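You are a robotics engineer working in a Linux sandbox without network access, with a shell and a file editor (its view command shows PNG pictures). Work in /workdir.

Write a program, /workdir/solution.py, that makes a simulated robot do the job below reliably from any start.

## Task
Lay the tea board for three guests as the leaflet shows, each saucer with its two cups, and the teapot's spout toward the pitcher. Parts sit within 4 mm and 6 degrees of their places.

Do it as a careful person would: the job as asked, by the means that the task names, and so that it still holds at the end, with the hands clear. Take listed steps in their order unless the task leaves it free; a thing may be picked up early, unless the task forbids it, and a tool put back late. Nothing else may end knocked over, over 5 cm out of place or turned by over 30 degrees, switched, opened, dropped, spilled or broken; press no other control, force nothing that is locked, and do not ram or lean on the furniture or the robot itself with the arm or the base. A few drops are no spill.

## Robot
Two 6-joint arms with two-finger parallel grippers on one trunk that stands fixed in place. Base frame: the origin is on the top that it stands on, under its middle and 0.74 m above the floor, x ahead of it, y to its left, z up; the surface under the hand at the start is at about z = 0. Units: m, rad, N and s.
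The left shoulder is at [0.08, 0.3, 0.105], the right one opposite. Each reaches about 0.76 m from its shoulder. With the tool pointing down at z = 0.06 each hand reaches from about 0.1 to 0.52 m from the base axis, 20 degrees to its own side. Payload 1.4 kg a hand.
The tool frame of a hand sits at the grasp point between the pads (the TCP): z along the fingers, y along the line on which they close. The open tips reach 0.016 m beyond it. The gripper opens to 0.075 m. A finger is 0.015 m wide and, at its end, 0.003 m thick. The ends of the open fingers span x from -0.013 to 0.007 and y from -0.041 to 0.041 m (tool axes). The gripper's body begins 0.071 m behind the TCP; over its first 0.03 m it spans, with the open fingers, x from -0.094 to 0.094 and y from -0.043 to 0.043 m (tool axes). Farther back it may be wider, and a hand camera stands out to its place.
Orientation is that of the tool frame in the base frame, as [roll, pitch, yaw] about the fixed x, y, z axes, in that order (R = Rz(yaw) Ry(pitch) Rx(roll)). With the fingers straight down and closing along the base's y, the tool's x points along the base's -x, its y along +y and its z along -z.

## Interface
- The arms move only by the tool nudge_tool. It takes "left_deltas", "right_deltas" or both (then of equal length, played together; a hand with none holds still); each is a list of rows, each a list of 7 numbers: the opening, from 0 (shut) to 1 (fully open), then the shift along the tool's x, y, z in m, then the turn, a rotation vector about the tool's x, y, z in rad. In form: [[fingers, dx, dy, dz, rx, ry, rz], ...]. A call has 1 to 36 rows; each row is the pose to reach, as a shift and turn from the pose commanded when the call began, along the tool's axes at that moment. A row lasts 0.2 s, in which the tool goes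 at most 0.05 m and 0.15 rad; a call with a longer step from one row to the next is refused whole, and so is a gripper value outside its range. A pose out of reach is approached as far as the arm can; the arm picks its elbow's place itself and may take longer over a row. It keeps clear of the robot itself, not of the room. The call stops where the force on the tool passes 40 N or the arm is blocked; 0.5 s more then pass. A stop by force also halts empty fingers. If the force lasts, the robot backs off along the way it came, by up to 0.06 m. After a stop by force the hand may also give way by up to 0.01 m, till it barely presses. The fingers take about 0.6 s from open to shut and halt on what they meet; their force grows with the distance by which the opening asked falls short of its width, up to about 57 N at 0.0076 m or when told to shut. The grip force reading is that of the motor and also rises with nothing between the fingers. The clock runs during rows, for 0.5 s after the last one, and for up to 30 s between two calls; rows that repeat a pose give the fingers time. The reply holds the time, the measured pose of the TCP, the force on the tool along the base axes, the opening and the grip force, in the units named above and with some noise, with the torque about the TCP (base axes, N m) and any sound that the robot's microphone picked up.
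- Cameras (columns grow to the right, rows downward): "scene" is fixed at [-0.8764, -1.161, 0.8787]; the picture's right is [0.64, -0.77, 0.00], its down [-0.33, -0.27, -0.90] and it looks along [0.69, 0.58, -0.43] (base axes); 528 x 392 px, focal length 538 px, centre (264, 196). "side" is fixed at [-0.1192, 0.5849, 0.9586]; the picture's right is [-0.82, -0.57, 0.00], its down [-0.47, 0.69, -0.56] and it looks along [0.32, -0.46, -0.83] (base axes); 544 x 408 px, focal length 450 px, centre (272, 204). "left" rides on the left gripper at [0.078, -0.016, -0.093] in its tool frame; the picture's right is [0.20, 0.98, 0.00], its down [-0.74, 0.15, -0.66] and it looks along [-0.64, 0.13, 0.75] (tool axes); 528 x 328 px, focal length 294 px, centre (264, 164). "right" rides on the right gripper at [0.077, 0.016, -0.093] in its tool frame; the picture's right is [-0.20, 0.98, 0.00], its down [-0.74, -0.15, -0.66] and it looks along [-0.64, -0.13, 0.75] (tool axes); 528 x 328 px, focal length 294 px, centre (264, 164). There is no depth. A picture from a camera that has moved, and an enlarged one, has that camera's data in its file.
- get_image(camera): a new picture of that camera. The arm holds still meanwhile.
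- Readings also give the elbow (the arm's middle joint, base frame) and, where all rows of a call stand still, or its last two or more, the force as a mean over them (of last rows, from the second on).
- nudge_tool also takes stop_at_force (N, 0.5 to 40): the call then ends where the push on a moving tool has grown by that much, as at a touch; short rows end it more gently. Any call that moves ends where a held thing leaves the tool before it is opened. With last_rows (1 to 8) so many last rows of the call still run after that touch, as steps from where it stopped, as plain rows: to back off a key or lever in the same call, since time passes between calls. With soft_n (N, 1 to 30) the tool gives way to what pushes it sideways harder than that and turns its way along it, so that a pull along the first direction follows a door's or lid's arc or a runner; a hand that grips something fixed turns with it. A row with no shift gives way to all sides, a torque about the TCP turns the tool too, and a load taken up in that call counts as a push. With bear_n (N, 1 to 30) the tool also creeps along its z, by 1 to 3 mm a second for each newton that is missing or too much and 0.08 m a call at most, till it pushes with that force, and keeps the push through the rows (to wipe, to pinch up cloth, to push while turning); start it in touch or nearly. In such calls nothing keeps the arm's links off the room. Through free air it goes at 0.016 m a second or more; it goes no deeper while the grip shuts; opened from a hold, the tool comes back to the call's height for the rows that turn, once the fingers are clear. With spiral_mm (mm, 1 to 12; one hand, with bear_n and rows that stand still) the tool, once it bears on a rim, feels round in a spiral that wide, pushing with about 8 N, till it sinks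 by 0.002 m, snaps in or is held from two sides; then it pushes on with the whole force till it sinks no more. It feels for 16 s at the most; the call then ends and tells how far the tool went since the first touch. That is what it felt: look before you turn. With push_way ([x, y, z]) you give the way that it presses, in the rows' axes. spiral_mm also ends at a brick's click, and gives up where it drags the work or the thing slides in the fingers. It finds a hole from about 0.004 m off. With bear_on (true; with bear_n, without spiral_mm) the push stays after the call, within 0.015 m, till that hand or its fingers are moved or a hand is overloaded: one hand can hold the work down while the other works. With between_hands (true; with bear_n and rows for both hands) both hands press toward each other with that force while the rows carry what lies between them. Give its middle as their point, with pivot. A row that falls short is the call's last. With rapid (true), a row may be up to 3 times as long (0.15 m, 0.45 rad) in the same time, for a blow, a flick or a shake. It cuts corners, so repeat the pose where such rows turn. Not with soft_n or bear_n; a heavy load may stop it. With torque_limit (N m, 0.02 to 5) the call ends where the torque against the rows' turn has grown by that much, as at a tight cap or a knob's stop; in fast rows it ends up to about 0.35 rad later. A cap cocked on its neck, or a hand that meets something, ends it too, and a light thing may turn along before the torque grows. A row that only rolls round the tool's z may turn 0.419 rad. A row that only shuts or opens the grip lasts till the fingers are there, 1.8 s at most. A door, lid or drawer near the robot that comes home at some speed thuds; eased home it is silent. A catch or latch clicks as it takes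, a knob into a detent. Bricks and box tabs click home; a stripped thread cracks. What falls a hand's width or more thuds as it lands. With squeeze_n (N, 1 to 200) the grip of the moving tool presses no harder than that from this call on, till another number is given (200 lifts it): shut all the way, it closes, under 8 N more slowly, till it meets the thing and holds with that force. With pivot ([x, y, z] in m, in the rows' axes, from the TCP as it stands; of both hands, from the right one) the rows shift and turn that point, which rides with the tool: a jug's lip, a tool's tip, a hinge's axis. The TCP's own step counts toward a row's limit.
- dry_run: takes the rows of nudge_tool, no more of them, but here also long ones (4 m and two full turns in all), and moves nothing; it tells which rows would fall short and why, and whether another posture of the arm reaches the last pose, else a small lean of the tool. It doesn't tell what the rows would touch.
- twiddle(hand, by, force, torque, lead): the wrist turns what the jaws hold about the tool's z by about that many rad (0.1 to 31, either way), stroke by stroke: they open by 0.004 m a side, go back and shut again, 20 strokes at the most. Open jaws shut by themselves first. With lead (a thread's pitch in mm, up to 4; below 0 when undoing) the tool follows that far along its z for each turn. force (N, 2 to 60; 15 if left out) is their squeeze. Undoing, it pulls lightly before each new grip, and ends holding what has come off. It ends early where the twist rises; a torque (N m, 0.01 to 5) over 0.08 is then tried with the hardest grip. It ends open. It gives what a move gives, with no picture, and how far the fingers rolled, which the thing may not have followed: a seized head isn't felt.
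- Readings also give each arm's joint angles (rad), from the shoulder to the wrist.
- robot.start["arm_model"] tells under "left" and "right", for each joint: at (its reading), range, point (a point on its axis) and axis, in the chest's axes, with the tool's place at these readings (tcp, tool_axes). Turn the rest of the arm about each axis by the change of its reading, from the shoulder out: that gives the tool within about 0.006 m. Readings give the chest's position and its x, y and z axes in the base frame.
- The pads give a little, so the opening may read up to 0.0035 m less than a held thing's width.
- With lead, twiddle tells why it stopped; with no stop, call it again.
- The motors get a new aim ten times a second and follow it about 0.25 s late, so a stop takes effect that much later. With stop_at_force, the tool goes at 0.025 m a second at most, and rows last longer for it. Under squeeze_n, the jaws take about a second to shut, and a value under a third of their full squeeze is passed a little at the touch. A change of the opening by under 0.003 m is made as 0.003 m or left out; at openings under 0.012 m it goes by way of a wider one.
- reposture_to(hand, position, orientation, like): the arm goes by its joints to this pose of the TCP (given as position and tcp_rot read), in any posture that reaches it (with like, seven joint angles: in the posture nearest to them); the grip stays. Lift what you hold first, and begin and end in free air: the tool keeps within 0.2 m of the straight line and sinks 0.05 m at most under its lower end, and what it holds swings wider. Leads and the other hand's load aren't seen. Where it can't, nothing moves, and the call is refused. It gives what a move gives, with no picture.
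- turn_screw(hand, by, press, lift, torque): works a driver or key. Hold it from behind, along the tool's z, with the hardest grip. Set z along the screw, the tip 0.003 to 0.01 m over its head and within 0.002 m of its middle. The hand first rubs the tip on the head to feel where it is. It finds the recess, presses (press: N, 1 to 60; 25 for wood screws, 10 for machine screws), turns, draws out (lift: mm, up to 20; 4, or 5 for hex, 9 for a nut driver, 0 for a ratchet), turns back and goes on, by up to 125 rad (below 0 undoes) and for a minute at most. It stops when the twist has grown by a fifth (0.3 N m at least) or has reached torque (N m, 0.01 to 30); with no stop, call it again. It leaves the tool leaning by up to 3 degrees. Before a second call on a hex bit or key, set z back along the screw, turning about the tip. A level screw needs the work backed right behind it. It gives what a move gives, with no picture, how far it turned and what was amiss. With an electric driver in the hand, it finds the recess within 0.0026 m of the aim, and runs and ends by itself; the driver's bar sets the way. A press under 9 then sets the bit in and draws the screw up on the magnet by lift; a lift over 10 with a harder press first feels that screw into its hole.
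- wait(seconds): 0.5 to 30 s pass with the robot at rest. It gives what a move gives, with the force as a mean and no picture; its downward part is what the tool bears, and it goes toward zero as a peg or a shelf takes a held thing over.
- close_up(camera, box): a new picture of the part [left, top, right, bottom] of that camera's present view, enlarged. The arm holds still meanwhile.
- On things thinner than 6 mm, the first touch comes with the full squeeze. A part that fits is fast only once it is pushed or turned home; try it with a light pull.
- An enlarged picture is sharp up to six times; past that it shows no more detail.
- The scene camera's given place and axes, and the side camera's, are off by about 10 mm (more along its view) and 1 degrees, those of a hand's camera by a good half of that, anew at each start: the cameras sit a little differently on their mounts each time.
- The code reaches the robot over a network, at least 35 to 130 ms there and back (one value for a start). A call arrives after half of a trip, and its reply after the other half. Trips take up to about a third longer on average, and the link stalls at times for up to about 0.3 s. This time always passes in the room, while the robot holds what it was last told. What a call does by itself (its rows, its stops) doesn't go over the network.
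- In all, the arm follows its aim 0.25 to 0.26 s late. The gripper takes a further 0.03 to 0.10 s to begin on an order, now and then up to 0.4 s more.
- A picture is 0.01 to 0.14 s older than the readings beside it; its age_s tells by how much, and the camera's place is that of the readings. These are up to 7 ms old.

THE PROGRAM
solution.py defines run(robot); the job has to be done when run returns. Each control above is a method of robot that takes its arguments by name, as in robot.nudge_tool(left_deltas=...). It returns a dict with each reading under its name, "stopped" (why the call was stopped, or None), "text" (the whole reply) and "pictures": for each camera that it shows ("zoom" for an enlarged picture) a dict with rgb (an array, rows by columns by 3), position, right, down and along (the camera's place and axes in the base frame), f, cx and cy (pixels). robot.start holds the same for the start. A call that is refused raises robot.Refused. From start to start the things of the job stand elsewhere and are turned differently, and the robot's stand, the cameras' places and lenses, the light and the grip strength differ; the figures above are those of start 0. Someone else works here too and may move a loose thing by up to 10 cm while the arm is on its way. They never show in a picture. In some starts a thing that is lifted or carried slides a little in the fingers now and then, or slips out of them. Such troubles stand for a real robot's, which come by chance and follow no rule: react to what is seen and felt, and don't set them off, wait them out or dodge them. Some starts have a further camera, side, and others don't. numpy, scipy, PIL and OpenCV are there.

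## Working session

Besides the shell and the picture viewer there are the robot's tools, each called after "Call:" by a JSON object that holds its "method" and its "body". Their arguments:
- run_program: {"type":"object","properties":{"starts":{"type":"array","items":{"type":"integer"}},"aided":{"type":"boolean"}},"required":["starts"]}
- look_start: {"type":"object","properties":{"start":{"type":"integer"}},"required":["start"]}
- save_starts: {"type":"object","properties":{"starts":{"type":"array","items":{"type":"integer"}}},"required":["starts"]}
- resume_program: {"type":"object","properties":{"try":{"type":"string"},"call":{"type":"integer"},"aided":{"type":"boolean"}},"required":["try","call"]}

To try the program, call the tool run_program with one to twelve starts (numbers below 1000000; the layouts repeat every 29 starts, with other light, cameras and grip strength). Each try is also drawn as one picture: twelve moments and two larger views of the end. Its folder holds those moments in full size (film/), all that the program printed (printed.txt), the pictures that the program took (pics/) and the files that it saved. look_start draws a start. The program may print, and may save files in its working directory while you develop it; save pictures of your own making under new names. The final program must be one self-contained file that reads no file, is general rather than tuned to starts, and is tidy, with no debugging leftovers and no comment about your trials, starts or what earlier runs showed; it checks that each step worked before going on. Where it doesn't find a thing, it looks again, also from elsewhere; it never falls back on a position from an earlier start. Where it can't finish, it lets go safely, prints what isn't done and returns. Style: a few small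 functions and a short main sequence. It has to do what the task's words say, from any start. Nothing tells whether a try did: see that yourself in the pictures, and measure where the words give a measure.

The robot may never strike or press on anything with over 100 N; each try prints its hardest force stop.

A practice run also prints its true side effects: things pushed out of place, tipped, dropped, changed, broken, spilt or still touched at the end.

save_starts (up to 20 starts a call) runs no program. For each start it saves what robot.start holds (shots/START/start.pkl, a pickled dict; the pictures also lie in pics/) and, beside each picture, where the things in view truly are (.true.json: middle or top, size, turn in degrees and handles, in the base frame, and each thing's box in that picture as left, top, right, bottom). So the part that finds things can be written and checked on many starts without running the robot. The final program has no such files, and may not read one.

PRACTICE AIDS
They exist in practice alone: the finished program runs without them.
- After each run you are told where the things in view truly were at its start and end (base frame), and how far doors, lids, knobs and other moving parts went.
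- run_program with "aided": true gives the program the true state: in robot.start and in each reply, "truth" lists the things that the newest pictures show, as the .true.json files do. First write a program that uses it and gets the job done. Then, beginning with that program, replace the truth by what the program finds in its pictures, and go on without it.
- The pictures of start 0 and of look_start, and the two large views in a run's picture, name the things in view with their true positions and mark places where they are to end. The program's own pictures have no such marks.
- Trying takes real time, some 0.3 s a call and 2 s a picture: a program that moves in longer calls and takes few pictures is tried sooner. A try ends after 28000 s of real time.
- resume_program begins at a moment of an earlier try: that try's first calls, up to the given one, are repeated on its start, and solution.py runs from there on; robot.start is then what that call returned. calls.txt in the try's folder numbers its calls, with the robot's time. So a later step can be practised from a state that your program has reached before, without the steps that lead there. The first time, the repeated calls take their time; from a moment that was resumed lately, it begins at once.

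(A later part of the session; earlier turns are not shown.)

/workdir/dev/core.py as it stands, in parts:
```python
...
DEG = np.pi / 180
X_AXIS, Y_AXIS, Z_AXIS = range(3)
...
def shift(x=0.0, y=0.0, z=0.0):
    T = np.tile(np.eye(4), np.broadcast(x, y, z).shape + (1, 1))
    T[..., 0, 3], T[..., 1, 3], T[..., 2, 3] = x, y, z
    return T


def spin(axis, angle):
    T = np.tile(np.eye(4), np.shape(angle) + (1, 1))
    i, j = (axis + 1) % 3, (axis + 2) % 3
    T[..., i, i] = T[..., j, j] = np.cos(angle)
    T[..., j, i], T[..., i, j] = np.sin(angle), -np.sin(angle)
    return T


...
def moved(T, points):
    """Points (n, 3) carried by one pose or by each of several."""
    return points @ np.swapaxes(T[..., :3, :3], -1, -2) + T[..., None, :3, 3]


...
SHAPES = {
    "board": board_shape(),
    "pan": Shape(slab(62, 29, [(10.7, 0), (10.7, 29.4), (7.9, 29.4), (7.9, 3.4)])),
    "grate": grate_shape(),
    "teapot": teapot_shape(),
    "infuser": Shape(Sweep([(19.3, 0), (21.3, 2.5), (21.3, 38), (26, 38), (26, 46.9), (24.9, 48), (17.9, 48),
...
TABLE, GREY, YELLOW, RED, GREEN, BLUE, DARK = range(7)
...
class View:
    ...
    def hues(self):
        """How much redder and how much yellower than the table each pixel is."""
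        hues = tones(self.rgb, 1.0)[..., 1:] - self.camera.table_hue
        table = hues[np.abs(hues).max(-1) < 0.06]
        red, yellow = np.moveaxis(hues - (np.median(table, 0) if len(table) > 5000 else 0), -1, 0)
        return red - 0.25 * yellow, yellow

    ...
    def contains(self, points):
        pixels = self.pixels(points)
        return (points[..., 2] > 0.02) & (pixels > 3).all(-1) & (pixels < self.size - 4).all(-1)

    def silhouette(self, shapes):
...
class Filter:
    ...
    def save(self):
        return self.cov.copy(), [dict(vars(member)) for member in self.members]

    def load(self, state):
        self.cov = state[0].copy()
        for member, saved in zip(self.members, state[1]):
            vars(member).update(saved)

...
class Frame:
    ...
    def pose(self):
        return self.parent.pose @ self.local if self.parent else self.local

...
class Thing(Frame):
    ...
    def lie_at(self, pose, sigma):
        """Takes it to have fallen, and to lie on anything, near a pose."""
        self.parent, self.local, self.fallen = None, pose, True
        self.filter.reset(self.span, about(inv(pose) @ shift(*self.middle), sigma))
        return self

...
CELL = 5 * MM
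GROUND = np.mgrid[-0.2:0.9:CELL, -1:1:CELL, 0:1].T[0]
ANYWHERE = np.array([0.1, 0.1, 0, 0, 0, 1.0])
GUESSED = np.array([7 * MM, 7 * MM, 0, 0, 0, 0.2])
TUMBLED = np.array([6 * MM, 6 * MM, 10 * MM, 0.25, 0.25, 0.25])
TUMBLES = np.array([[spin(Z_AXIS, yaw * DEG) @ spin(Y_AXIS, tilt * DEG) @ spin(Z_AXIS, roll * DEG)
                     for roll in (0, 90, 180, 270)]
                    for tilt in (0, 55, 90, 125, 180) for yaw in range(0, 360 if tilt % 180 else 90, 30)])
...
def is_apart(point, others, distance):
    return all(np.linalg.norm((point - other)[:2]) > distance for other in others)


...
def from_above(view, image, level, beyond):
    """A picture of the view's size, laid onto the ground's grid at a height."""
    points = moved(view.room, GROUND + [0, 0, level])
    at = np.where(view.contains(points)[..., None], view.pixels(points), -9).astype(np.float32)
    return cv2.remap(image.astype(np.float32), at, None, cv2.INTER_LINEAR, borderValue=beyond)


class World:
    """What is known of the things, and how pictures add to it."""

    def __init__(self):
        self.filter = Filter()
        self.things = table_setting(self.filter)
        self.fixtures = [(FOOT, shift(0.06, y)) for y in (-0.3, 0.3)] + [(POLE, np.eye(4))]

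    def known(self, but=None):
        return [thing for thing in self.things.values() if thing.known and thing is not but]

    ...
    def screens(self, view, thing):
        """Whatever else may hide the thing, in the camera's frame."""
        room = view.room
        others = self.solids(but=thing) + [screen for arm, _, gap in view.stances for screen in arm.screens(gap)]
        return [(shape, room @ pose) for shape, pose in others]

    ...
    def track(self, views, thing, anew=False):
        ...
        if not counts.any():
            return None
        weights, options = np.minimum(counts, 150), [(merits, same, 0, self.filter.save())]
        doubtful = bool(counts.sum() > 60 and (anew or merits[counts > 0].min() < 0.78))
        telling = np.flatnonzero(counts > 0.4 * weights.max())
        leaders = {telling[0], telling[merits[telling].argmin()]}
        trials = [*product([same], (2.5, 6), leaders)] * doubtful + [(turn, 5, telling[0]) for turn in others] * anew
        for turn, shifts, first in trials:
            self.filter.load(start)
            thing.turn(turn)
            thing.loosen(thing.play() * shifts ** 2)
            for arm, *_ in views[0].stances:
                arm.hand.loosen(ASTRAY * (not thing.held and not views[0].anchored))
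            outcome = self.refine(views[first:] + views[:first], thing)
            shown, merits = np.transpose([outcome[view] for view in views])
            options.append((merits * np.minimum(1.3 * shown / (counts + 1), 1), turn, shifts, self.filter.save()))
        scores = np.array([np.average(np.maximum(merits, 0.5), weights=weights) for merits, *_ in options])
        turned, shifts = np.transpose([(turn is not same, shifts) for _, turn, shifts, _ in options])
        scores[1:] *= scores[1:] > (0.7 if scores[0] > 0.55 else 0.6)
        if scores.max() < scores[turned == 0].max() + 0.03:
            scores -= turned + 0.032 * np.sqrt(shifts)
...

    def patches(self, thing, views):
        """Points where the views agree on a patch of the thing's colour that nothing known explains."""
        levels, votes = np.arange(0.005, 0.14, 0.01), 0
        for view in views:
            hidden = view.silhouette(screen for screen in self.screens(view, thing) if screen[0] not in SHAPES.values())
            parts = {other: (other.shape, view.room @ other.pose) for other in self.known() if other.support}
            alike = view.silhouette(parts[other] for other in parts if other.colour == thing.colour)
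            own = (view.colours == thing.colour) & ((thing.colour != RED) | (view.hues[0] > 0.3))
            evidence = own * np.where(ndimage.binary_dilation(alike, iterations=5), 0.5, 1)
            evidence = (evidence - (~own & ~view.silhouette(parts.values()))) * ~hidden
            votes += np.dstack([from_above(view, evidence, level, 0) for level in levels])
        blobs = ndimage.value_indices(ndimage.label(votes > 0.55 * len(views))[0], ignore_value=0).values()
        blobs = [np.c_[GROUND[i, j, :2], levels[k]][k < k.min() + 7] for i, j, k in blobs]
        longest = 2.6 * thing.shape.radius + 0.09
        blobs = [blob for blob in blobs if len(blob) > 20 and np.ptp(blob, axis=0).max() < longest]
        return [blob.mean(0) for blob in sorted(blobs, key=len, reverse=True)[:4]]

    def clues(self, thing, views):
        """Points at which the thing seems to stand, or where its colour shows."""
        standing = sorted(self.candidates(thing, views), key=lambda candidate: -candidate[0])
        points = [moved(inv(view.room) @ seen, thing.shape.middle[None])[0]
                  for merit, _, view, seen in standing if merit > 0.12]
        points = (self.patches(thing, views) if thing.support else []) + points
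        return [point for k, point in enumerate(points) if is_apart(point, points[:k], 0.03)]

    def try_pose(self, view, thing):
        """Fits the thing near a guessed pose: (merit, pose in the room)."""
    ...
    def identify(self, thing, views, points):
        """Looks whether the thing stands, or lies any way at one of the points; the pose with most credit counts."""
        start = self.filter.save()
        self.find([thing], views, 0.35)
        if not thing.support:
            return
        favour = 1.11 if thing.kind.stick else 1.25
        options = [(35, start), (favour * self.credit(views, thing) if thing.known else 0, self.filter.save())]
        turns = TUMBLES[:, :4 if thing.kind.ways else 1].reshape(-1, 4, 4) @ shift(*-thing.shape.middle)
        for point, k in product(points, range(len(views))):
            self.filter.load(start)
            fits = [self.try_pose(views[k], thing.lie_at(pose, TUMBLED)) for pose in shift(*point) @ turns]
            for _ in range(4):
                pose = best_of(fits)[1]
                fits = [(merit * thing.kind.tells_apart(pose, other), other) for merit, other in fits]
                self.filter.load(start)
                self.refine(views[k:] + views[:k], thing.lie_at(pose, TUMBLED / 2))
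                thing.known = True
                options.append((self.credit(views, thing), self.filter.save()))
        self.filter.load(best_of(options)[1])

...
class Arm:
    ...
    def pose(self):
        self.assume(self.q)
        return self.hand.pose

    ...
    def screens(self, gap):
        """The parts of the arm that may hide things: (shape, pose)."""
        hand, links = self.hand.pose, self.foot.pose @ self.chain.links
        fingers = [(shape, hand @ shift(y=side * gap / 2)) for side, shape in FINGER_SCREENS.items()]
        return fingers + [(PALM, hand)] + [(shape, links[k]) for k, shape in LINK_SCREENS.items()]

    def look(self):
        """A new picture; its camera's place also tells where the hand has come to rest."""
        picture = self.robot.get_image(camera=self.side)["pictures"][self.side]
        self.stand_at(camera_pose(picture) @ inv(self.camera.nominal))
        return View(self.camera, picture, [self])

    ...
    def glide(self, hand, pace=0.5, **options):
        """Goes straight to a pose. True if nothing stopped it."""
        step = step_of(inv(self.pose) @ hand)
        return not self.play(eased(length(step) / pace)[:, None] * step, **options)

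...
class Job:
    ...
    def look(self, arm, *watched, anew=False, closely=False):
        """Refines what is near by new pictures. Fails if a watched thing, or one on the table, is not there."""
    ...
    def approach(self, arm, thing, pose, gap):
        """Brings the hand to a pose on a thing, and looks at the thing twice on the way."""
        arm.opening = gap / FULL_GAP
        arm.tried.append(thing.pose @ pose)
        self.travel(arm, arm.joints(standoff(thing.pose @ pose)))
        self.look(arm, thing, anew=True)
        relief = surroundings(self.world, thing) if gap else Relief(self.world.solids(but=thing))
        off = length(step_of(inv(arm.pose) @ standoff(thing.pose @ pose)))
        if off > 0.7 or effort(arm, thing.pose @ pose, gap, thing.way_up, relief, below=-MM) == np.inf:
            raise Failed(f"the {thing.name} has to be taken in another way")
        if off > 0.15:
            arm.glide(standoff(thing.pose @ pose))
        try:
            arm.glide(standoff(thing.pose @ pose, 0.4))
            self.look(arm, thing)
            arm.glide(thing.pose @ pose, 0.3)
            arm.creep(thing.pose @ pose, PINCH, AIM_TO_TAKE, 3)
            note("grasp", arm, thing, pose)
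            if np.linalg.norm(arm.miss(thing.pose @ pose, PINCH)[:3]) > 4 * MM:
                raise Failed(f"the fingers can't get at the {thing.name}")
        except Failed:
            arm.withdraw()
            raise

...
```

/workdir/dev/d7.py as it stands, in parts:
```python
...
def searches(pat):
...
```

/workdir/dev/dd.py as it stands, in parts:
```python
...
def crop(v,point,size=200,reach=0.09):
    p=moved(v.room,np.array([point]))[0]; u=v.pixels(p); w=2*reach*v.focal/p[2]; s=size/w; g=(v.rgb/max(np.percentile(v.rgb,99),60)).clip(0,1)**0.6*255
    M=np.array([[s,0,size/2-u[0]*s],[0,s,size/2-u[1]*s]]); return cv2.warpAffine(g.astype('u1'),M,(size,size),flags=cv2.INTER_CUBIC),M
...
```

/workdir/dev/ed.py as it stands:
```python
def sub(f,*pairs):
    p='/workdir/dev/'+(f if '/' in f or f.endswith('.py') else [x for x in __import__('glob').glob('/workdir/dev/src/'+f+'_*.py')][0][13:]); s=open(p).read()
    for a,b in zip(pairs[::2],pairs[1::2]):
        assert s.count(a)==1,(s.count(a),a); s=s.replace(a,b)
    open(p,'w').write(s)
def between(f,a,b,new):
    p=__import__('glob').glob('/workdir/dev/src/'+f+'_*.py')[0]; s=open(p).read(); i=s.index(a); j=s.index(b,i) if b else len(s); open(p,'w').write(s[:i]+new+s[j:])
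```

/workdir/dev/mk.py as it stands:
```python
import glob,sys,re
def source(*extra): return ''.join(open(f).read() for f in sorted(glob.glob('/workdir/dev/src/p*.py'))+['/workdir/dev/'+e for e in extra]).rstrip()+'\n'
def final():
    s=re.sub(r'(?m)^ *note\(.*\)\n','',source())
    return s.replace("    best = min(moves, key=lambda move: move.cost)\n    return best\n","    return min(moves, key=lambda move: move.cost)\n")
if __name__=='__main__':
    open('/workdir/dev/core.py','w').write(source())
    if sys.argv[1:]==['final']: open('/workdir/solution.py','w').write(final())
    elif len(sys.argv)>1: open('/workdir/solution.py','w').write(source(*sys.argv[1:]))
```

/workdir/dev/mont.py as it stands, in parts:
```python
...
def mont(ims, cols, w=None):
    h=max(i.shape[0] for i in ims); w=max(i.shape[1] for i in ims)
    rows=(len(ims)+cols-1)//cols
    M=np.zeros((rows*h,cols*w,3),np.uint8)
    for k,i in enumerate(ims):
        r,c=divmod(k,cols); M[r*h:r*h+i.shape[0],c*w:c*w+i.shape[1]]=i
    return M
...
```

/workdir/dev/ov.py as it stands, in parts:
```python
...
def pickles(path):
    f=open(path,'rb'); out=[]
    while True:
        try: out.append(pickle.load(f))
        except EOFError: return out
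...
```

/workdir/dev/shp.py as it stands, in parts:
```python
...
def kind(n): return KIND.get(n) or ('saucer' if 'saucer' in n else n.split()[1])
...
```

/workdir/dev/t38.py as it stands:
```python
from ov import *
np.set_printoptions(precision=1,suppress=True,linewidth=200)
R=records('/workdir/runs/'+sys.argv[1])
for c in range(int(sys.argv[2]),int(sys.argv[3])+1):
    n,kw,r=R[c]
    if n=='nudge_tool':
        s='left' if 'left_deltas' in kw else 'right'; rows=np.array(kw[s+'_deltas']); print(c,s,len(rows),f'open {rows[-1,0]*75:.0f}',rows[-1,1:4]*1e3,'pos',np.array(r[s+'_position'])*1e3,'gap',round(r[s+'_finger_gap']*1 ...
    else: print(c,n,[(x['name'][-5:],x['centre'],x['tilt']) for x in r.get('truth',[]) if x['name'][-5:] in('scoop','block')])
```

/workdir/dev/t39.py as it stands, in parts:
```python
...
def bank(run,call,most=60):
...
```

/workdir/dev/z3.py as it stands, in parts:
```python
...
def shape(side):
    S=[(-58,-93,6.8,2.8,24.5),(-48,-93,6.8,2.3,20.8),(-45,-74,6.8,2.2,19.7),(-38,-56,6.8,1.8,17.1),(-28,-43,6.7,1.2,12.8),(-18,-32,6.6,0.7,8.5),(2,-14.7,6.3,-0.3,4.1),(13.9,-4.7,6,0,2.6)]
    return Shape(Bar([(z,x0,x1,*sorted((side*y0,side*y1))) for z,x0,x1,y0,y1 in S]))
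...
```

View /workdir/dev/a.png

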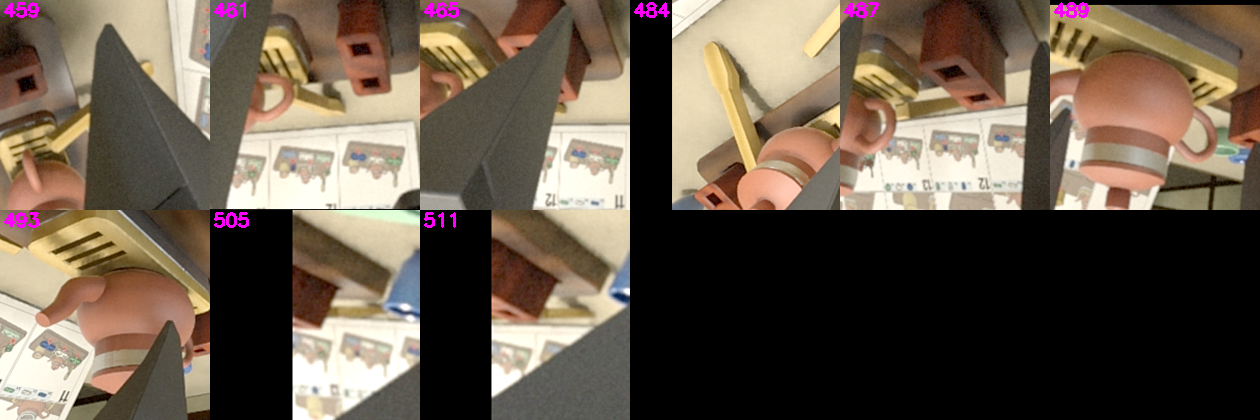

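View /workdir/dev/b.png

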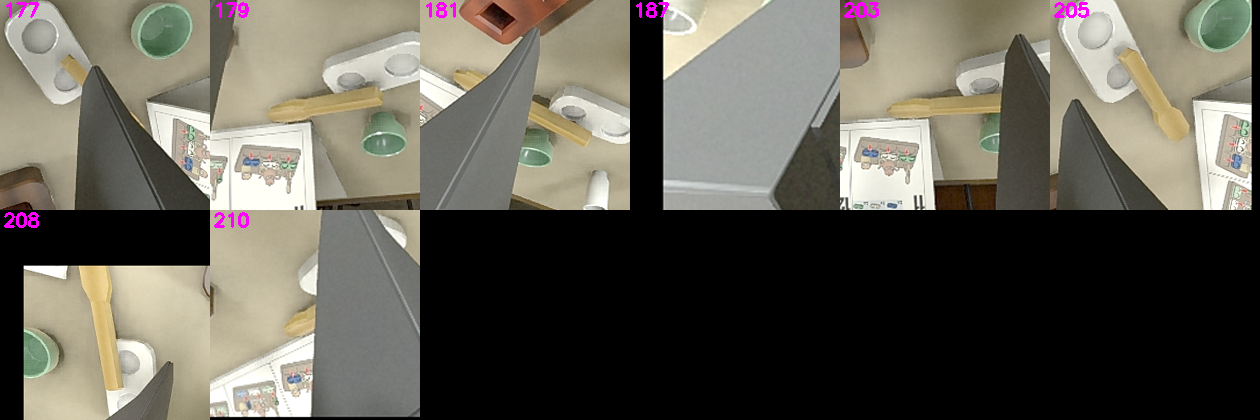

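```bash
cd /workdir/dev; export OMP_NUM_THREADS=1 OPENBLAS_NUM_THREADS=1; cat > e12.py <<'EOF'
from ed import *
between('p6', '''    def patches(self, thing, views):''', '''    def clues(self''', '''    def votes(self, thing, views):
        """For each cell of the ground's grid, at each level, how many views show the thing's colour unexplained."""
        votes = 0
        for view in views:
            hidden = view.silhouette(screen for screen in self.screens(view, thing) if screen[0] not in SHAPES.values())
            parts = {other: (other.shape, view.room @ other.pose) for other in self.known(but=thing) if other.support}
            alike = view.silhouette(parts[other] for other in parts if other.colour == thing.colour)
            own = (view.colours == thing.colour) & ((thing.colour != RED) | (view.hues[0] > 0.3))
            evidence = own * np.where(ndimage.binary_dilation(alike, iterations=5), 0.5, 1)
            evidence = (evidence - (~own & ~view.silhouette(parts.values()))) * ~hidden
            votes += np.dstack([from_above(view, evidence, level, 0) for level in LEVELS])
        return votes

    def patches(self, thing, views):
        """Points where the views agree on a patch of the thing's colour that nothing known explains."""
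        agreed = self.votes(thing, views) > 0.55 * len(views)
        blobs = ndimage.value_indices(ndimage.label(agreed)[0], ignore_value=0).values()
        blobs = [np.c_[GROUND[i, j, :2], LEVELS[k]][k < k.min() + 7] for i, j, k in blobs]
        longest = 2.6 * thing.shape.radius + 0.09
        blobs = [blob for blob in blobs if len(blob) > 20 and np.ptp(blob, axis=0).max() < longest]
        return [blob.mean(0) for blob in sorted(blobs, key=len, reverse=True)[:4]]

    def tumbles(self, thing, views, point):
        """Poses in which a thing may lie at a point; for a stick, those that run through most of its colour."""
        turns = TUMBLES[:, :4 if thing.kind.ways else 1].reshape(-1, 4, 4)
        poses = shift(*point) @ turns
        if thing.kind.stick:
            lines = likeliest_lines(self.votes(thing, views), point, np.ptp(thing.shape.skin[:, 2]))
            poses = (lines[:, None, None] @ spin(Y_AXIS, [[0], [np.pi]]) @ thing.kind.flats).reshape(-1, 4, 4)
        return poses @ shift(*-thing.shape.middle)

''')
sub('p6', '''class World:
''', '''def likeliest_lines(votes, point, span):
    """The three distinct lines near a point that gather the most votes, as poses of their middles with z along them."""
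    corner, cell = GROUND[0, 0] + [0, 0, LEVELS[0]], np.array([CELL, CELL, LEVELS[1] - LEVELS[0]])
    middles = np.mgrid[-0.05:0.051:CELL, -0.05:0.051:CELL, 0.006:0.13:CELL].reshape(3, -1).T + point * [1, 1, 0]
    yaw, tilt = np.mgrid[0:360:6, 10:91:8].reshape(2, -1) * DEG
    turns = spin(Z_AXIS, yaw) @ spin(Y_AXIS, tilt)

    def votes_at(points):
        cells = np.moveaxis(((points - corner) / cell)[..., [1, 0, 2]], -1, 0)
        return np.where(points[..., 2] > 0, ndimage.map_coordinates(votes, cells, order=1, mode="nearest"), -9)

    middles = middles[np.argsort(-votes_at(middles))[:300]]
    points = middles[:, None, None] + turns[:, None, :3, 2] * np.linspace(-0.45, 0.45, 10)[:, None] * span
    scores, lines = votes_at(points).mean(-1) - 3 * middles[:, 2:], []
    for _ in range(3):
        i, j = np.unravel_index(scores.argmax(), scores.shape)
        lines.append(shift(*middles[i]) @ turns[j])
        scores[np.abs(points - points[i, j]).max((-1, -2)) < 0.015] = -np.inf
    return np.array(lines)


class World:
''')
sub('p6', '''ANYWHERE = np''', '''LEVELS = np.arange(0.005, 0.14, 0.01)
ANYWHERE = np''')
sub('p6', '''        turns = TUMBLES[:, :4 if thing.kind.ways else 1].reshape(-1, 4, 4) @ shift(*-thing.shape.middle)
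        for point, k in product(points, range(len(views))):
            self.filter.load(start)
            fits = [self.try_pose(views[k], thing.lie_at(pose, TUMBLED)) for pose in shift(*point) @ turns]
''', '''        self.filter.load(start)
        for poses, k in product([self.tumbles(thing, views, point) for point in points], range(len(views))):
            self.filter.load(start)
            fits = [self.try_pose(views[k], thing.lie_at(pose, TUMBLED)) for pose in poses]
''')
EOF
cp core.py core_old.py; python e12.py; python mk.py; python -c "
from core import *; print(GROUND.shape, GROUND[0,0], GROUND[1,0], GROUND[0,1])"
cat > t40.py <<'EOF'
"""identify sticks on recorded searches"""
from t39 import *
core.note=note
def trial(tag,job,t,V,tr):
    W=job.world; c=np.array(tr['centre']); t0=time.process_time(); d7.L=L=[]; S=W.filter.save()
    C=W.clues(t,V); near=[p for p in C if not is_apart(p,[c],0.08)]; given=not near
    W.identify(t,V,near or [c+[.01,-.015,0]])
    best={}
    for e,n in sorted(L,reverse=True): best.setdefault(n[0]+str(round(int(n[1:])/30)),f'{n}:{e}')
    tilt=np.arccos(t.pose[2,2].clip(-1,1))/DEG; err=np.linalg.norm(t.middle-c)*1e3
    good=t.known and err<16 and abs(tilt-tr['tilt'])<10
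    print('ok ' if good else 'BAD',tag,t.name,'truth',tr['tilt'],len(V),'noclue' if given else [np.round((p-c)*1e3).astype(int).tolist() for p in near],t.known and ('f' if t.fallen else 'S')+f'{tilt:.0f} {err:.0f}mm |',*list(best.values())[:3],f'{time.process_time()-t0:.0f}s',flush=True)
    W.filter.load(S)
if __name__=='__main__':
  for run,call,most,groups in (('041_start2030',175,20,[(177,179,181),(203,205,177),(208,210),(203,205)]),('041_start3007',457,20,[(459,461,463),(484,487,489),(484,459,461)]),('041_start3002',665,4,[None]),('041_start3002',691,9,[None]),('041_start3002',723,4,[None]),('041_start3002',863,3,[None])):
    s=[x['call'] for x in pickles('/workdir/runs/'+run+'/searches.pkl')]
    job,t,V,tr=bank(run,call,most)
    for g in groups:
        if g: trial(f'{run[-4:]}:{g}',job,t,[v for v in V if v.call in g],tr)
        else:
            for k in range(0,len(V)-2,3): trial(f'{run[-4:]}:{call}+{k}',job,t,V[k:k+3],tr)
EOF
python t40.py
```

```text
(400, 220, 3) [-0.2 -1.   0. ] [-0.2   -0.995  0.   ] [-0.195 -1.     0.   ]
ok  2030:(177, 179, 181) scoop truth 104 3 [[-18, 30, 13], [14, 19, -10]] f104 5mm | f14:107 f19:46 S0:-23 9s
ok  2030:(203, 205, 177) scoop truth 104 3 [[-2, 12, 2]] f104 4mm | f14:120 f17:-3 5s
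BAD 2030:(208, 210) scoop truth 104 2 [[7, -26, -2], [3, 11, -10]] False f15:26 f35:-7 S0:-25 5s
ok  2030:(203, 205) scoop truth 104 2 [[4, -1, -1]] f104 4mm | f15:102 f22:-26 3s
BAD 3007:(459, 461, 463) scoop truth 118 3 noclue False f35:5 f51:-77 4s
BAD 3007:(484, 487, 489) scoop truth 118 3 [[-1, 26, -26]] False S0:-1 f22:-70 f5:-95 4s
ok  3007:(484, 459, 461) scoop truth 118 3 [[8, 3, -6]] f119 4mm | f29:86 4s
BAD 3002:665+0 brush truth 20 3 [[-18, -6, -43]] False f27:-51 f12:-57 4s
BAD 3002:691+0 brush truth 20 3 noclue False f80:-11 f56:-54 3s
BAD 3002:691+3 brush truth 20 3 noclue False f10:2 f21:-35 3s
BAD 3002:691+6 brush truth 20 3 noclue f162 45mm | f72:100 f87:25 4s
BAD 3002:723+0 brush truth 20 3 noclue False f20:-5 f10:-51 4s
BAD 3002:863+0 scoop truth 92 3 [[-2, -3, -11]] False f27:-44 f48:-54 5s
```

```bash
cd /workdir/dev; export OMP_NUM_THREADS=1 OPENBLAS_NUM_THREADS=1; python t38.py 041_start3002 673 692 | cut -c1-150; awk '/^\[673 /{f=1} /^\[697 /{f=0} f' ../runs/041_start3002/log.txt | cut -c1-220; python ov.py 041_start3002 668:block 670:block 672:block 677:brush 683:brush 686:brush
```

```text
673 get_image [('block', [0.418, 0.24, 0.039], 0), ('scoop', [0.437, 0.24, 0.093], 2)]
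674 right 30 open 75 [ 656.4 -173.8 -436.3] pos [  43.8 -630.9  247.9] gap 75.0 F [ 2.3 -2.6  1.6] 
675 right 2 open 75 [49.5 24.2 15.2] pos [ -10.8 -618.8  260.5] gap 75.0 F [ 1.3 -2.   0.6] 
676 left 17 open 23 [-389.8 -305.5 -222.1] pos [353.2 239.8 125.9] gap 23.9 F [0.8 0.6 2.6] 
677 get_image [('block', [0.418, 0.24, 0.039], 0), ('scoop', [0.437, 0.24, 0.093], 2)]
678 left 2 open 23 [-37.1  -3.7 -13.7] pos [367.  232.1 164.3] gap 23.9 F [-1.4  1.7 -2.3] 
679 get_image [('block', [0.418, 0.24, 0.039], 0), ('scoop', [0.437, 0.24, 0.093], 2)]
680 left 6 open 23 [29.1 -4.2  0.8] pos [345.9 229.3 141.2] gap 23.9 F [ 1.  -1.3  0.9] 
681 get_image [('block', [0.418, 0.24, 0.039], 0), ('scoop', [0.437, 0.24, 0.093], 2)]
682 left 9 open 23 [-30.1  -3.4   4.2] pos [358.7 225.3 169.6] gap 23.9 F [-1.7  1.1 -2.5] 
683 get_image [('block', [0.418, 0.24, 0.039], 0), ('scoop', [0.437, 0.24, 0.093], 2)]
684 left 2 open 23 [-2.1 -0.1 -1.2] pos [361.4 225.4 171.5] gap 23.9 F [-1.9  0.1 -0.9] 
685 left 3 open 23 [-3.6 -0.8 34.7] pos [374.4 227.6 138.3] gap 23.9 F [ 3.1 -1.5  1.6] 
686 get_image [('block', [0.418, 0.24, 0.039], 0), ('scoop', [0.437, 0.24, 0.093], 2)]
687 left 3 open 23 [-6.3  0.3 22.5] pos [388.3 230.5 121.3] gap 23.9 F [-0.6  0.5  1.3] 
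688 left 1 open 23 [2.  0.5 1.4] pos [387.3 230.7 118.3] gap 23.9 F [ 3.2 -0.7  2. ] 
689 left 2 open 0 [0. 0. 0.] pos [387.6 230.7 119.1] gap 0.0 F [-1.   0.1 -0.4] 
690 left 2 open 23 [0. 0. 0.] pos [387.6 230.7 119.2] gap 23.0 F [-0.2  0.2 -0.1] 
691 left 4 open 23 [  8.2   1.  -58.8] pos [359.5 225.4 169.7] gap 23.0 F [-1.4  0.1 -0.9] 
692 left 7 open 23 [ 63.9 -65.9   7.6] pos [311.1 156.  136.9] gap 23.0 F [-3.3  1.3 -2.2] 
[673 1187s] seated? brush True 79/0.85/0.30
[673 1187s] find brush 0.22 False False [189.1 756.8   5.6]
[673 1187s] find brush 0.00 False False [261.5 281.6   6.4]
      see f70:0.68*169 f71:0.68*163
[673 1187s] FOUND brush [404.6 233.5  78.2] 70 fallen truth ([0.42, 0.24, 0.118], 20)
[673 1187s] RIGHT brush 70 [404.6 233.5  78.2] 1.1 left w12 50 > 20 up 0 [231.1 135.8]
      see board:73=88 teapot:179=91 scoop:71=86 grate:158=85 brush:114=89<T5:82[ 11.4  -1.3  89.1 179.6  -8.5  -7.6]> block:101=84 lid:113=95
[677 1217s] TROUBLE the brush has to be taken in another way
[677 1217s] RIGHT brush 65 [412.9 231.9 118.4] 1.5 left w12 45 > 20 up 0 [101.3 130.8]
      see teapot:90=96 scoop:116=84 brush:143=90<W2.5:74[15.4  2.8 -0.8  1.1 -4.7  2.4]> block:46=79 infuser:60=86 lid:131=90
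[679 1220s] TROUBLE the brush has to be taken in another way
[679 1220s] RIGHT brush 61 [403.3 229.7 121.7] 1.8 left w12 76 > 15 up 0 [444.6 329.3]
      see teapot:92=88 scoop:115=88 brush:120=85<W2.5:76[ 9.4  2.4 -0.   0.6 -5.6  3.1]> lid:109=87
[681 1224s] TROUBLE the brush has to be taken in another way
[681 1224s] RIGHT brush 55 [400.5 227.9 122.9] 1.7 left w12 21 > 35 up 0 [  70.8 -145.4]
      see board:148=95 teapot:161=94 scoop:62=84<W2.5:77[-0.3 -0.4  0.1 -0.3 -0.4 -1.7]> brush:156=78 block:105=87 infuser:62=88 lid:135=88
      see board:180=88 teapot:156=90 scoop:68=87 brush:176=71 block:114=89 infuser:54=80 lid:134=88
[688 1234s] grasp [ 0.6  0.  -1.  -0.1 -0.   0.1]
[691 1238s] TROUBLE the fingers missed the brush
[691 1238s] SEARCH brush
      see board:581=93 board:544=93 board:604=90
```

View /workdir/dev/a.png

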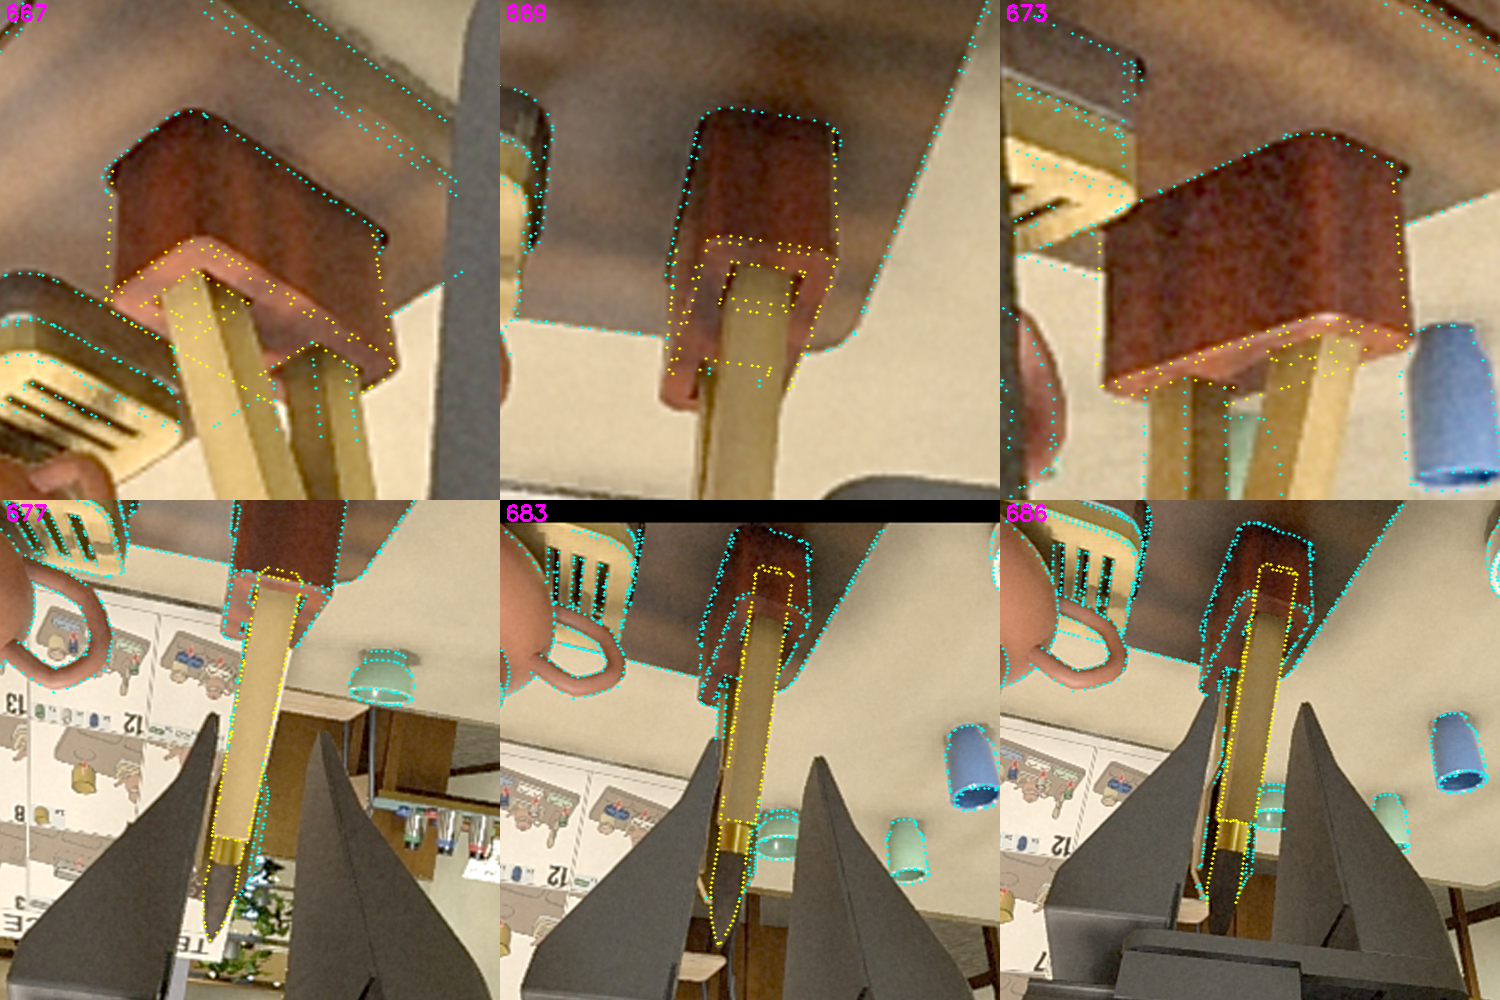

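```bash
cd /workdir/dev; export OMP_NUM_THREADS=1 OPENBLAS_NUM_THREADS=1; cat > t41.py <<'EOF'
"""identify on all recorded stick searches"""
from t40 import *
for pat in sys.argv[1:]:
    for k,job,t,V,tr in searches(pat):
        c=np.array(tr['centre'])
        if not t.kind.stick or sum(v.contains(moved(v.room,c[None])).all() for v in V)<2 or c[2]<0: continue
        for p in job.parts: p.lingers=False
        trial(k,job,t,V,tr); print('    ',f'roll {np.arctan2(t.pose[2,1],t.pose[2,0])/DEG:.0f}' if 0 else '',end='')
EOF
timeout 560 python t41.py '041_*' '040_*' 2>&1 | cut -c1-150
```

```text
ok  2030:101 scoop truth 87 3 [[-1, 2, 6]] f87 3mm | f3:97 S0:16 5s
     ok  2030:175 scoop truth 104 3 [[-18, 30, 13], [14, 19, -10]] f104 5mm | f14:107 f19:46 S0:-23 8s
     ok  2031:129 scoop truth 90 3 [[-6, 1, 4]] S90 2mm | f1:275 S0:272 f21:-399 6s
     ok  2031:146 scoop truth 90 3 [[-6, 5, 5]] S90 4mm | f1:217 S0:209 f18:-99 5s
     ok  2031:163 scoop truth 87 3 [[1, 4, 10]] f86 2mm | f4:194 S0:25 f17:-255 5s
     ok  2031:224 scoop truth 90 3 [[-5, 4, 5]] S90 5mm | f0:174 S0:169 f20:-166 5s
     ok  2031:250 scoop truth 90 3 [[1, 14, 8]] f90 6mm | f4:154 S0:108 f21:-179 4s
     ok  2031:392 scoop truth 87 3 [[3, 30, 5], [7, -39, 9]] f87 6mm | f4:167 S0:52 f18:14 8s
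     ok  2031:460 scoop truth 90 3 [[-24, -1, 5], [42, 19, 4]] S90 6mm | f0:188 S0:179 f38:-22 8s
     ok  2031:478 scoop truth 90 3 [[-7, 2, 5]] f90 7mm | f1:208 S0:158 f21:-32 5s
     ok  3000:388 scoop truth 90 3 [[1, 4, 5]] S90 5mm | S0:211 f1:203 5s
     BAD 3001:330 scoop truth 90 3 [[-1, -2, -26]] False f69:-26 f80:-58 3s
     BAD 3002:665 brush truth 20 3 [[-18, -6, -43]] False f27:-51 f12:-57 3s
     BAD 3002:691 brush truth 20 3 noclue False f80:-11 f56:-54 2s
     BAD 3002:723 brush truth 20 2 noclue False f34:-1 2s
     BAD 3002:746 brush truth 20 3 noclue False f15:-4 f18:-31 3s
     BAD 3002:814 brush truth 90 3 [[-42, -39, 32], [-3, -4, 3]] False f6:-4 f16:-164 8s
     BAD 3002:863 scoop truth 92 3 [[-2, -3, -11]] False f27:-44 f48:-54 5s
     ok  3003:384 scoop truth 90 3 [[-10, -2, 15]] S90 5mm | S0:229 f4:227 5s
     ok  3004:353 scoop truth 90 3 [[-8, -42, 2], [-3, 40, 4], [-2, -1, 0]] S90 6mm | f1:96 S0:92 f20:-223 11s
     ok  3005:419 scoop truth 90 3 [[-27, 0, 9]] S90 6mm | f1:184 S0:181 5s
     ok  3005:454 scoop truth 87 3 [[-5, -3, 1]] f87 7mm | f3:227 S0:85 f21:-91 5s
     BAD 3007:457 scoop truth 118 3 noclue False f35:5 f51:-77 3s
     ok  2030:100 scoop truth 90 3 [[-28, 8, 4], [50, -4, 3], [2, 2, 1]] f91 2mm | f1:123 S0:110 f19:-227 13s
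     ok  2030:119 scoop truth 90 3 [[2, 5, 7]] f90 3mm | f1:96 S0:85 f20:-259 6s
     ok  2030:137 scoop truth 90 3 [[-1, 5, 3]] S90 6mm | f0:195 S0:190 5s
     ok  2030:159 scoop truth 90 3 [[24, 21, 10], [-31, -7, 4]] S90 5mm | f1:245 S0:245 f26:-259 9s
     ok  2030:177 scoop truth 90 3 [[-13, -6, 20], [42, 31, 4]] S90 3mm | f1:66 S0:65 f25:-313 8s
     ok  2030:197 scoop truth 90 3 [[-7, -42, 2], [3, 3, -1]] S90 3mm | f2:148 S0:145 f16:-94 9s
     ok  2030:221 scoop truth 75 3 [[18, -7, 0]] f75 3mm | f16:188 f15:182 S0:-69 4s
     ok  2030:280 scoop truth 0 3 [[2, 7, -4]] f1 5mm | f89:104 4s
     ok  2030:295 scoop truth 0 3 [[1, 5, -7]] f3 3mm | f87:58 f73:-64 4s
     ok  2030:312 scoop truth 87 3 [[-24, 5, 2], [43, 8, 5]] f88 5mm | f3:182 S0:60 f16:-71 9s
     ok  2030:330 scoop truth 87 3 [[-25, 0, 14], [48, 7, 4], [-29, 44, 81]] f87 4mm | f3:167 S0:65 f16:34 12s
     ok  2030:346 scoop truth 87 3 [[24, 4, 9], [-51, -1, 19]] f87 5mm | f5:185 S0:47 f22:-60 8s
     ok  2030:364 scoop truth 87 3 [[31, 7, 3], [-41, 4, 5], [1, 3, -1]] f88 5mm | f2:188 S0:55 f16:-29 12s
     ok  2030:390 scoop truth 87 3 [[1, 5, 1]] f87 5mm | f3:184 S0:87 5s
     ok  2030:415 scoop truth 87 3 [[-25, 0, 2], [39, 14, 4]] f87 4mm | f3:228 S0:67 f17:6 9s
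     ok  2030:432 scoop truth 90 3 [[-1, 3, 4]] S90 3mm | f2:171 S0:171 f16:-94 5s
     ok  2031:84 scoop truth 87 3 [[2, 11, 8], [-46, -28, 2]] f87 6mm | f3:281 S0:116 f17:60 9s
     BAD 2031:130 scoop truth 0 3 [[1, 6, -11]] False S0:0 f6:-28 f27:-58 4s
     BAD 2031:147 scoop truth 0 3 noclue False f25:-36 f9:-57 f56:-67 4s
     BAD 2031:226 scoop truth 0 3 [[0, 7, -8]] False S0:0 f8:-57 f24:-100 4s
     ok  2031:287 scoop truth 90 3 [[12, 33, 3], [-17, -43, 3], [1, 5, 0]] S90 5mm | f1:173 S0:164 f24:-76 12s
     ok  2031:307 scoop truth 87 3 [[-3, 10, 3]] f86 8mm | f4:200 S0:105 f19:-446 5s
     BAD 2031:358 scoop truth 0 3 [[1, 7, -11]] False f16:-95 f14:-99 4s
     BAD 2031:375 scoop truth 0 3 [[-1, 5, -12]] False f9:0 f22:-42 f54:-89 4s
     BAD 2031:394 scoop truth 0 3 [[0, 6, -8]] False S0:2 f26:-98 f6:-104 4s
     ok  2033:86 scoop truth 90 3 [[-20, -8, 7]] f90 8mm | f1:179 S0:149 f41:-263 5s
     BAD 2033:175 scoop truth 0 3 noclue False f81:-18 f65:-32 f40:-80 4s
     BAD 2033:408 scoop truth 0 3 noclue False f50:-24 f37:-35 4s
     BAD 2033:423 scoop truth 0 3 noclue False f81:-38 f74:-40 f36:-62 4s
     BAD 2033:440 scoop truth 0 3 [[-4, -1, -15]] False f83:-11 f56:-37 f31:-89 4s
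     BAD 2033:500 scoop truth 0 3 noclue False f69:-14 f43:-79 4s
     ok  2037:87 scoop truth 90 3 [[-8, 0, 7], [26, 24, 75]] f89 3mm | f1:281 S0:212 f23:-25 9s
     ok  2037:106 scoop truth 87 3 [[2, -1, 8]] f87 1mm | f3:201 S0:39 f16:-40 5s
     BAD 2037:161 scoop truth 0 3 [[-1, -1, -10]] False f23:-63 f15:-70 4s
     ok  2037:188 scoop truth 87 3 [[5, -10, 12]] f87 2mm | f3:132 S0:13 f22:-306 5s
     BAD 2037:262 scoop truth 0 3 [[2, -4, -12]] False S0:-7 f20:-51 f11:-52 4s
     ok  2045:103 scoop truth 90 3 [[-6, -2, 5]] f91 8mm | f1:127 S0:113 f20:-157 5s
     ok  2045:191 scoop truth 90 3 [[-3, 4, 12]] f90 8mm | f1:120 S0:64 f21:-141 5s
     BAD 2045:260 scoop truth 0 3 [[-9, 1, 2]] False f89:9 f75:-37 5s
     BAD 2045:275 scoop truth 0 3 [[-9, 2, -3]] False f89:20 f70:-32 5s
     ok  2045:344 scoop truth 90 3 [[-13, -12, 6]] f89 9mm | f4:125 S0:112 f21:-37 4s
     ok  2045:367 scoop truth 90 3 [[-19, -24, 11]] f90 8mm | f4:161 S0:102 f16:-314 5s
     ok  2045:446 scoop truth 0 3 [[-10, 1, 1]] f1 8mm | f89:53 f51:-61 5s
     ok  2045:467 scoop truth 90 2 [[-25, 14, 2]] f90 8mm | f0:128 S0:81 f16:-9 3s
     BAD 2045:602 scoop truth 0 2 [[-7, 4, -6]] False f89:19 f71:-27 3s
     ok  2048:85 scoop truth 90 3 [[-13, -15, 4]] f90 4mm | f3:133 f19:81 S0:72 5s
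     ok  2048:112 scoop truth 90 3 [[-3, 18, 4], [6, 61, 6]] f89 9mm | f3:137 S0:88 f19:-15 8s
     ok  2048:218 scoop truth 0 3 [[-5, 3, -3]] f1 3mm | f89:117 f72:-104 5s
     ok  2048:239 scoop truth 90 3 [[1, 7, 4]] f90 1mm | f0:135 S0:109 f23:-108 5s
     ok  2048:348 scoop truth 0 3 [[-3, 2, -5]] f0 2mm | f90:83 f65:-69 5s
     ok  2048:369 scoop truth 87 3 [[1, -2, 3]] f87 3mm | f3:246 S0:82 f18:-78 6s
     ok  2048:424 scoop truth 0 3 [[-5, 4, -2]] f1 2mm | f89:100 f62:-111 5s
     ok  2048:443 scoop truth 87 3 [[-5, -5, 2]] f87 4mm | f5:175 S0:74 f18:-26 5s
     ok  2048:506 scoop truth 0 3 [[-5, 4, -1]] f1 2mm | f89:78 f75:-58 5s
     ok  2048:523 scoop truth 0 3 [[-5, 4, -3]] f0 3mm | f90:105 f66:-94 5s
     ok  2048:543 scoop truth 90 3 [[3, 10, 4]] S90 4mm | f7:129 S0:119 f21:-180 5s
     ok  2048:561 scoop truth 87 3 [[3, 6, 5]] f87 3mm | f3:128 S0:54 f31:-323 5s
     
```

```bash
cd /workdir/dev; export OMP_NUM_THREADS=1 OPENBLAS_NUM_THREADS=1; cat > t42.py <<'EOF'
from t40 import *
for run,call in (('041_start3001',330),('041_start3002',814)):
    job,t,V,tr=bank(run,call,7); c=np.array(tr['centre']); print([v.call for v in V],tr)
    trial(run,job,t,V[-3:],tr)
    Image.fromarray(mont([crop(v,c,210,.1)[0] for v in V],6)).save('a.png' if call==330 else 'b.png')
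EOF
python t42.py
cat > e13.py <<'EOF'
from ed import *
sub('p9', '''        self.look(arm, thing, anew=True)
        relief = surroundings''', '''        self.look(arm, thing, anew=True, closely=thing.fallen or bool(thing.parent))
        relief = surroundings''')
sub('p9', '''            self.look(arm, thing)
            arm.glide(thing.pose @ pose, 0.3)''', '''            self.look(arm, thing, closely=thing.fallen or bool(thing.parent))
            arm.glide(thing.pose @ pose, 0.3)''')
EOF
python e13.py; grep -n "def close_up" -A22 src/p5_filter.py src/p4_vision.py | head -40
```

```text
[332, 335, 337, 339, 342, 344, 346] {'name': 'bamboo scoop', 'centre': [0.458, -0.186, 0.032], 'size': [0.022, 0.012, 0.138], 'yaw': -124.0, 'tilt': 90, 'foot_top_z': [0.026, 0.038]}
ok  041_start3001 scoop truth 90 3 [[-28, 7, -7], [38, -41, -11], [3, -10, -26]] f90 5mm | f1:135 f44:-13 13s
[816, 818, 820, 822, 824, 827, 829] {'name': 'pot brush', 'centre': [0.428, 0.362, 0.006], 'size': [0.012, 0.012, 0.13], 'yaw': -45.0, 'tilt': 90, 'foot_top_z': [0.0, 0.012]}
ok  041_start3002 brush truth 90 3 [[9, -17, 5], [-34, -53, 28], [-56, -12, 30]] S90 5mm | f3:141 S0:134 f18:-77 10s
src/p5_filter.py:121:    def close_up(self, point, reach, arms):
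src/p5_filter.py-122-        """An enlarged picture of what lies within reach of a point."""
src/p5_filter.py-123-        whole = View(self, self.first)
src/p5_filter.py-124-        seen = moved(whole.room, point[None])[0]
src/p5_filter.py-125-        half = np.maximum(whole.focal * reach / seen[2], whole.size[1] / 12)
src/p5_filter.py-126-        corners = np.clip(whole.pixels(seen), half, whole.size - half) + [[-half], [half]]
src/p5_filter.py-127-        reply = self.robot.close_up(camera=self.name, box=np.clip(corners, 0, whole.size).ravel().tolist())
src/p5_filter.py-128-        self.loosen(np.diag(spread(0.2 * MM, 0) ** 2))
src/p5_filter.py-129-        return View(self, reply["pictures"]["zoom"], arms)
src/p5_filter.py-130-
src/p5_filter.py-131-
```

View /workdir/dev/a.png

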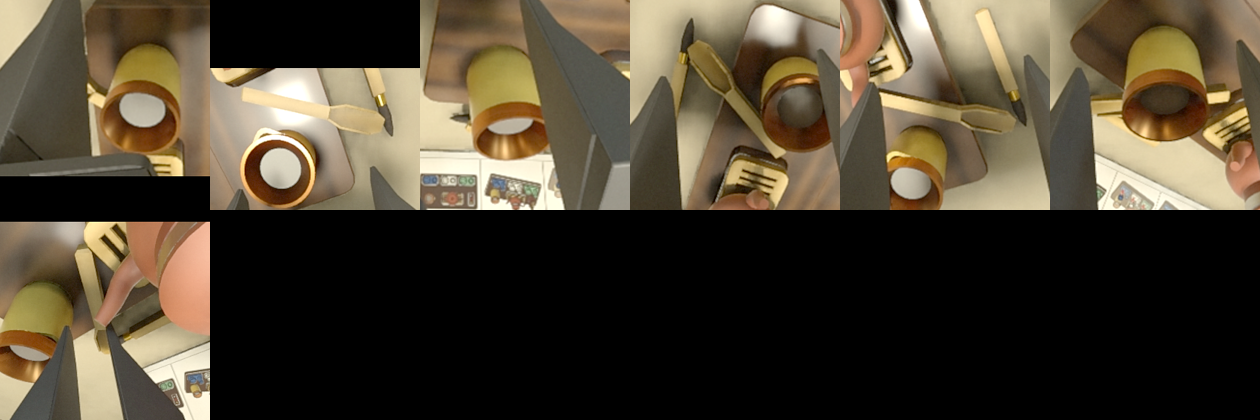

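```bash
cd /workdir/dev; export OMP_NUM_THREADS=1 OPENBLAS_NUM_THREADS=1; cat > e14.py <<'EOF'
from ed import *
sub('p6', '''    def tumbles(self, thing, views, point):''', '''    def most_telling(self, thing, views, point):
        """The three views that show the most of the thing's colour, unexplained, round a point."""
        around = np.linalg.norm((GROUND - point)[..., :2], axis=-1) < thing.shape.radius
        views = [view for view in views if view.contains(moved(view.room, point[None])).all()]
        return sorted(views, key=lambda view: -self.votes(thing, [view])[around, :5].clip(0).sum())[:3]

    def tumbles(self, thing, views, point):''')
EOF
python e14.py; python mk.py; cat > t43.py <<'EOF'
from t40 import *
for run,call,most in (('041_start3007',457,45),('041_start2030',175,25),('041_start3003',727,40),('041_start3002',863,30)):
    job,t,V,tr=bank(run,call,most); W=job.world; c=np.array(tr['centre'] if tr else [.231,-.119,.014]); done=[]; print(run,t.name,len(V),c); t0=time.time()
    for k in range(0,len(V)-2,3):
        for p in W.clues(t,V[k:k+3])[:3]:
            if not is_apart(p,done,0.04) and is_apart(p,[c],0.08): continue
            done.append(p); S=W.filter.save(); B=W.most_telling(t,V[:k+3],p); d7.L=L=[]
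            if len(B)>1:
                W.identify(t,B,[p])
                if t.known or not is_apart(p,[c],0.08): print('  ',k,[v.call for v in B],np.round((p-c)*1e3),t.known and np.round((t.middle-c)*1e3),max(L,default=0),flush=True)
            W.filter.load(S); t.known=False
    print('   tried',len(done),round(time.time()-t0),'s',flush=True)
EOF
timeout 570 python t43.py
```

```text
041_start3007 scoop 45 [0.5 0.2 0. ]
   12 [484, 461, 487] [ -1.  26. -26.] [-1.  1. -2.] (67, 'f28')
   30 [484, 461, 487] [ -8.  18. -25.] [-0.  1. -2.] (66, 'f28')
   tried 8 46 s
041_start2030 scoop 25 [0.6 0.2 0. ]
   0 [179, 181, 177] [-18.  30.  13.] [ 0.  5. -1.] (100, 'f14')
   0 [179, 181, 177] [ 14.  19. -10.] [ 2.  4. -1.] (105, 'f14')
   12 [179, 203, 205] [ 4. -1. -2.] [ 1.  4. -1.] (156, 'f14')
   15 [203, 179, 208] [  7. -27.  -3.] [-0.  4.  1.] (165, 'f14')
   15 [179, 203, 208] [  3.  11. -10.] [-1.  4.  1.] (163, 'f14')
   21 [179, 203, 208] [-7. 20. -1.] [-1.  4.  1.] (161, 'f14')
   tried 14 60 s
041_start3003 blue aroma cup 38 [ 0.2 -0.1  0. ]
   0 [733, 736, 730] [13. 17. 14.] False (26, 'f93')
   3 [743, 740, 733] [0. 3. 4.] [-0. -0. -2.] (60, 'f92')
   33 [819, 817, 743] [2. 0. 8.] [ 0.  0. -0.] (75, 'f91')
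   tried 3 14 s
041_start3002 scoop 30 [0.4 0.3 0. ]
   0 [868, 866, 870] [ -2.  -3. -11.] False (-39, 'f25')
   3 [874, 868, 872] [-2. -5. -2.] [-0. -7.  2.] (94, 'f2')
   tried 12 52 s
```

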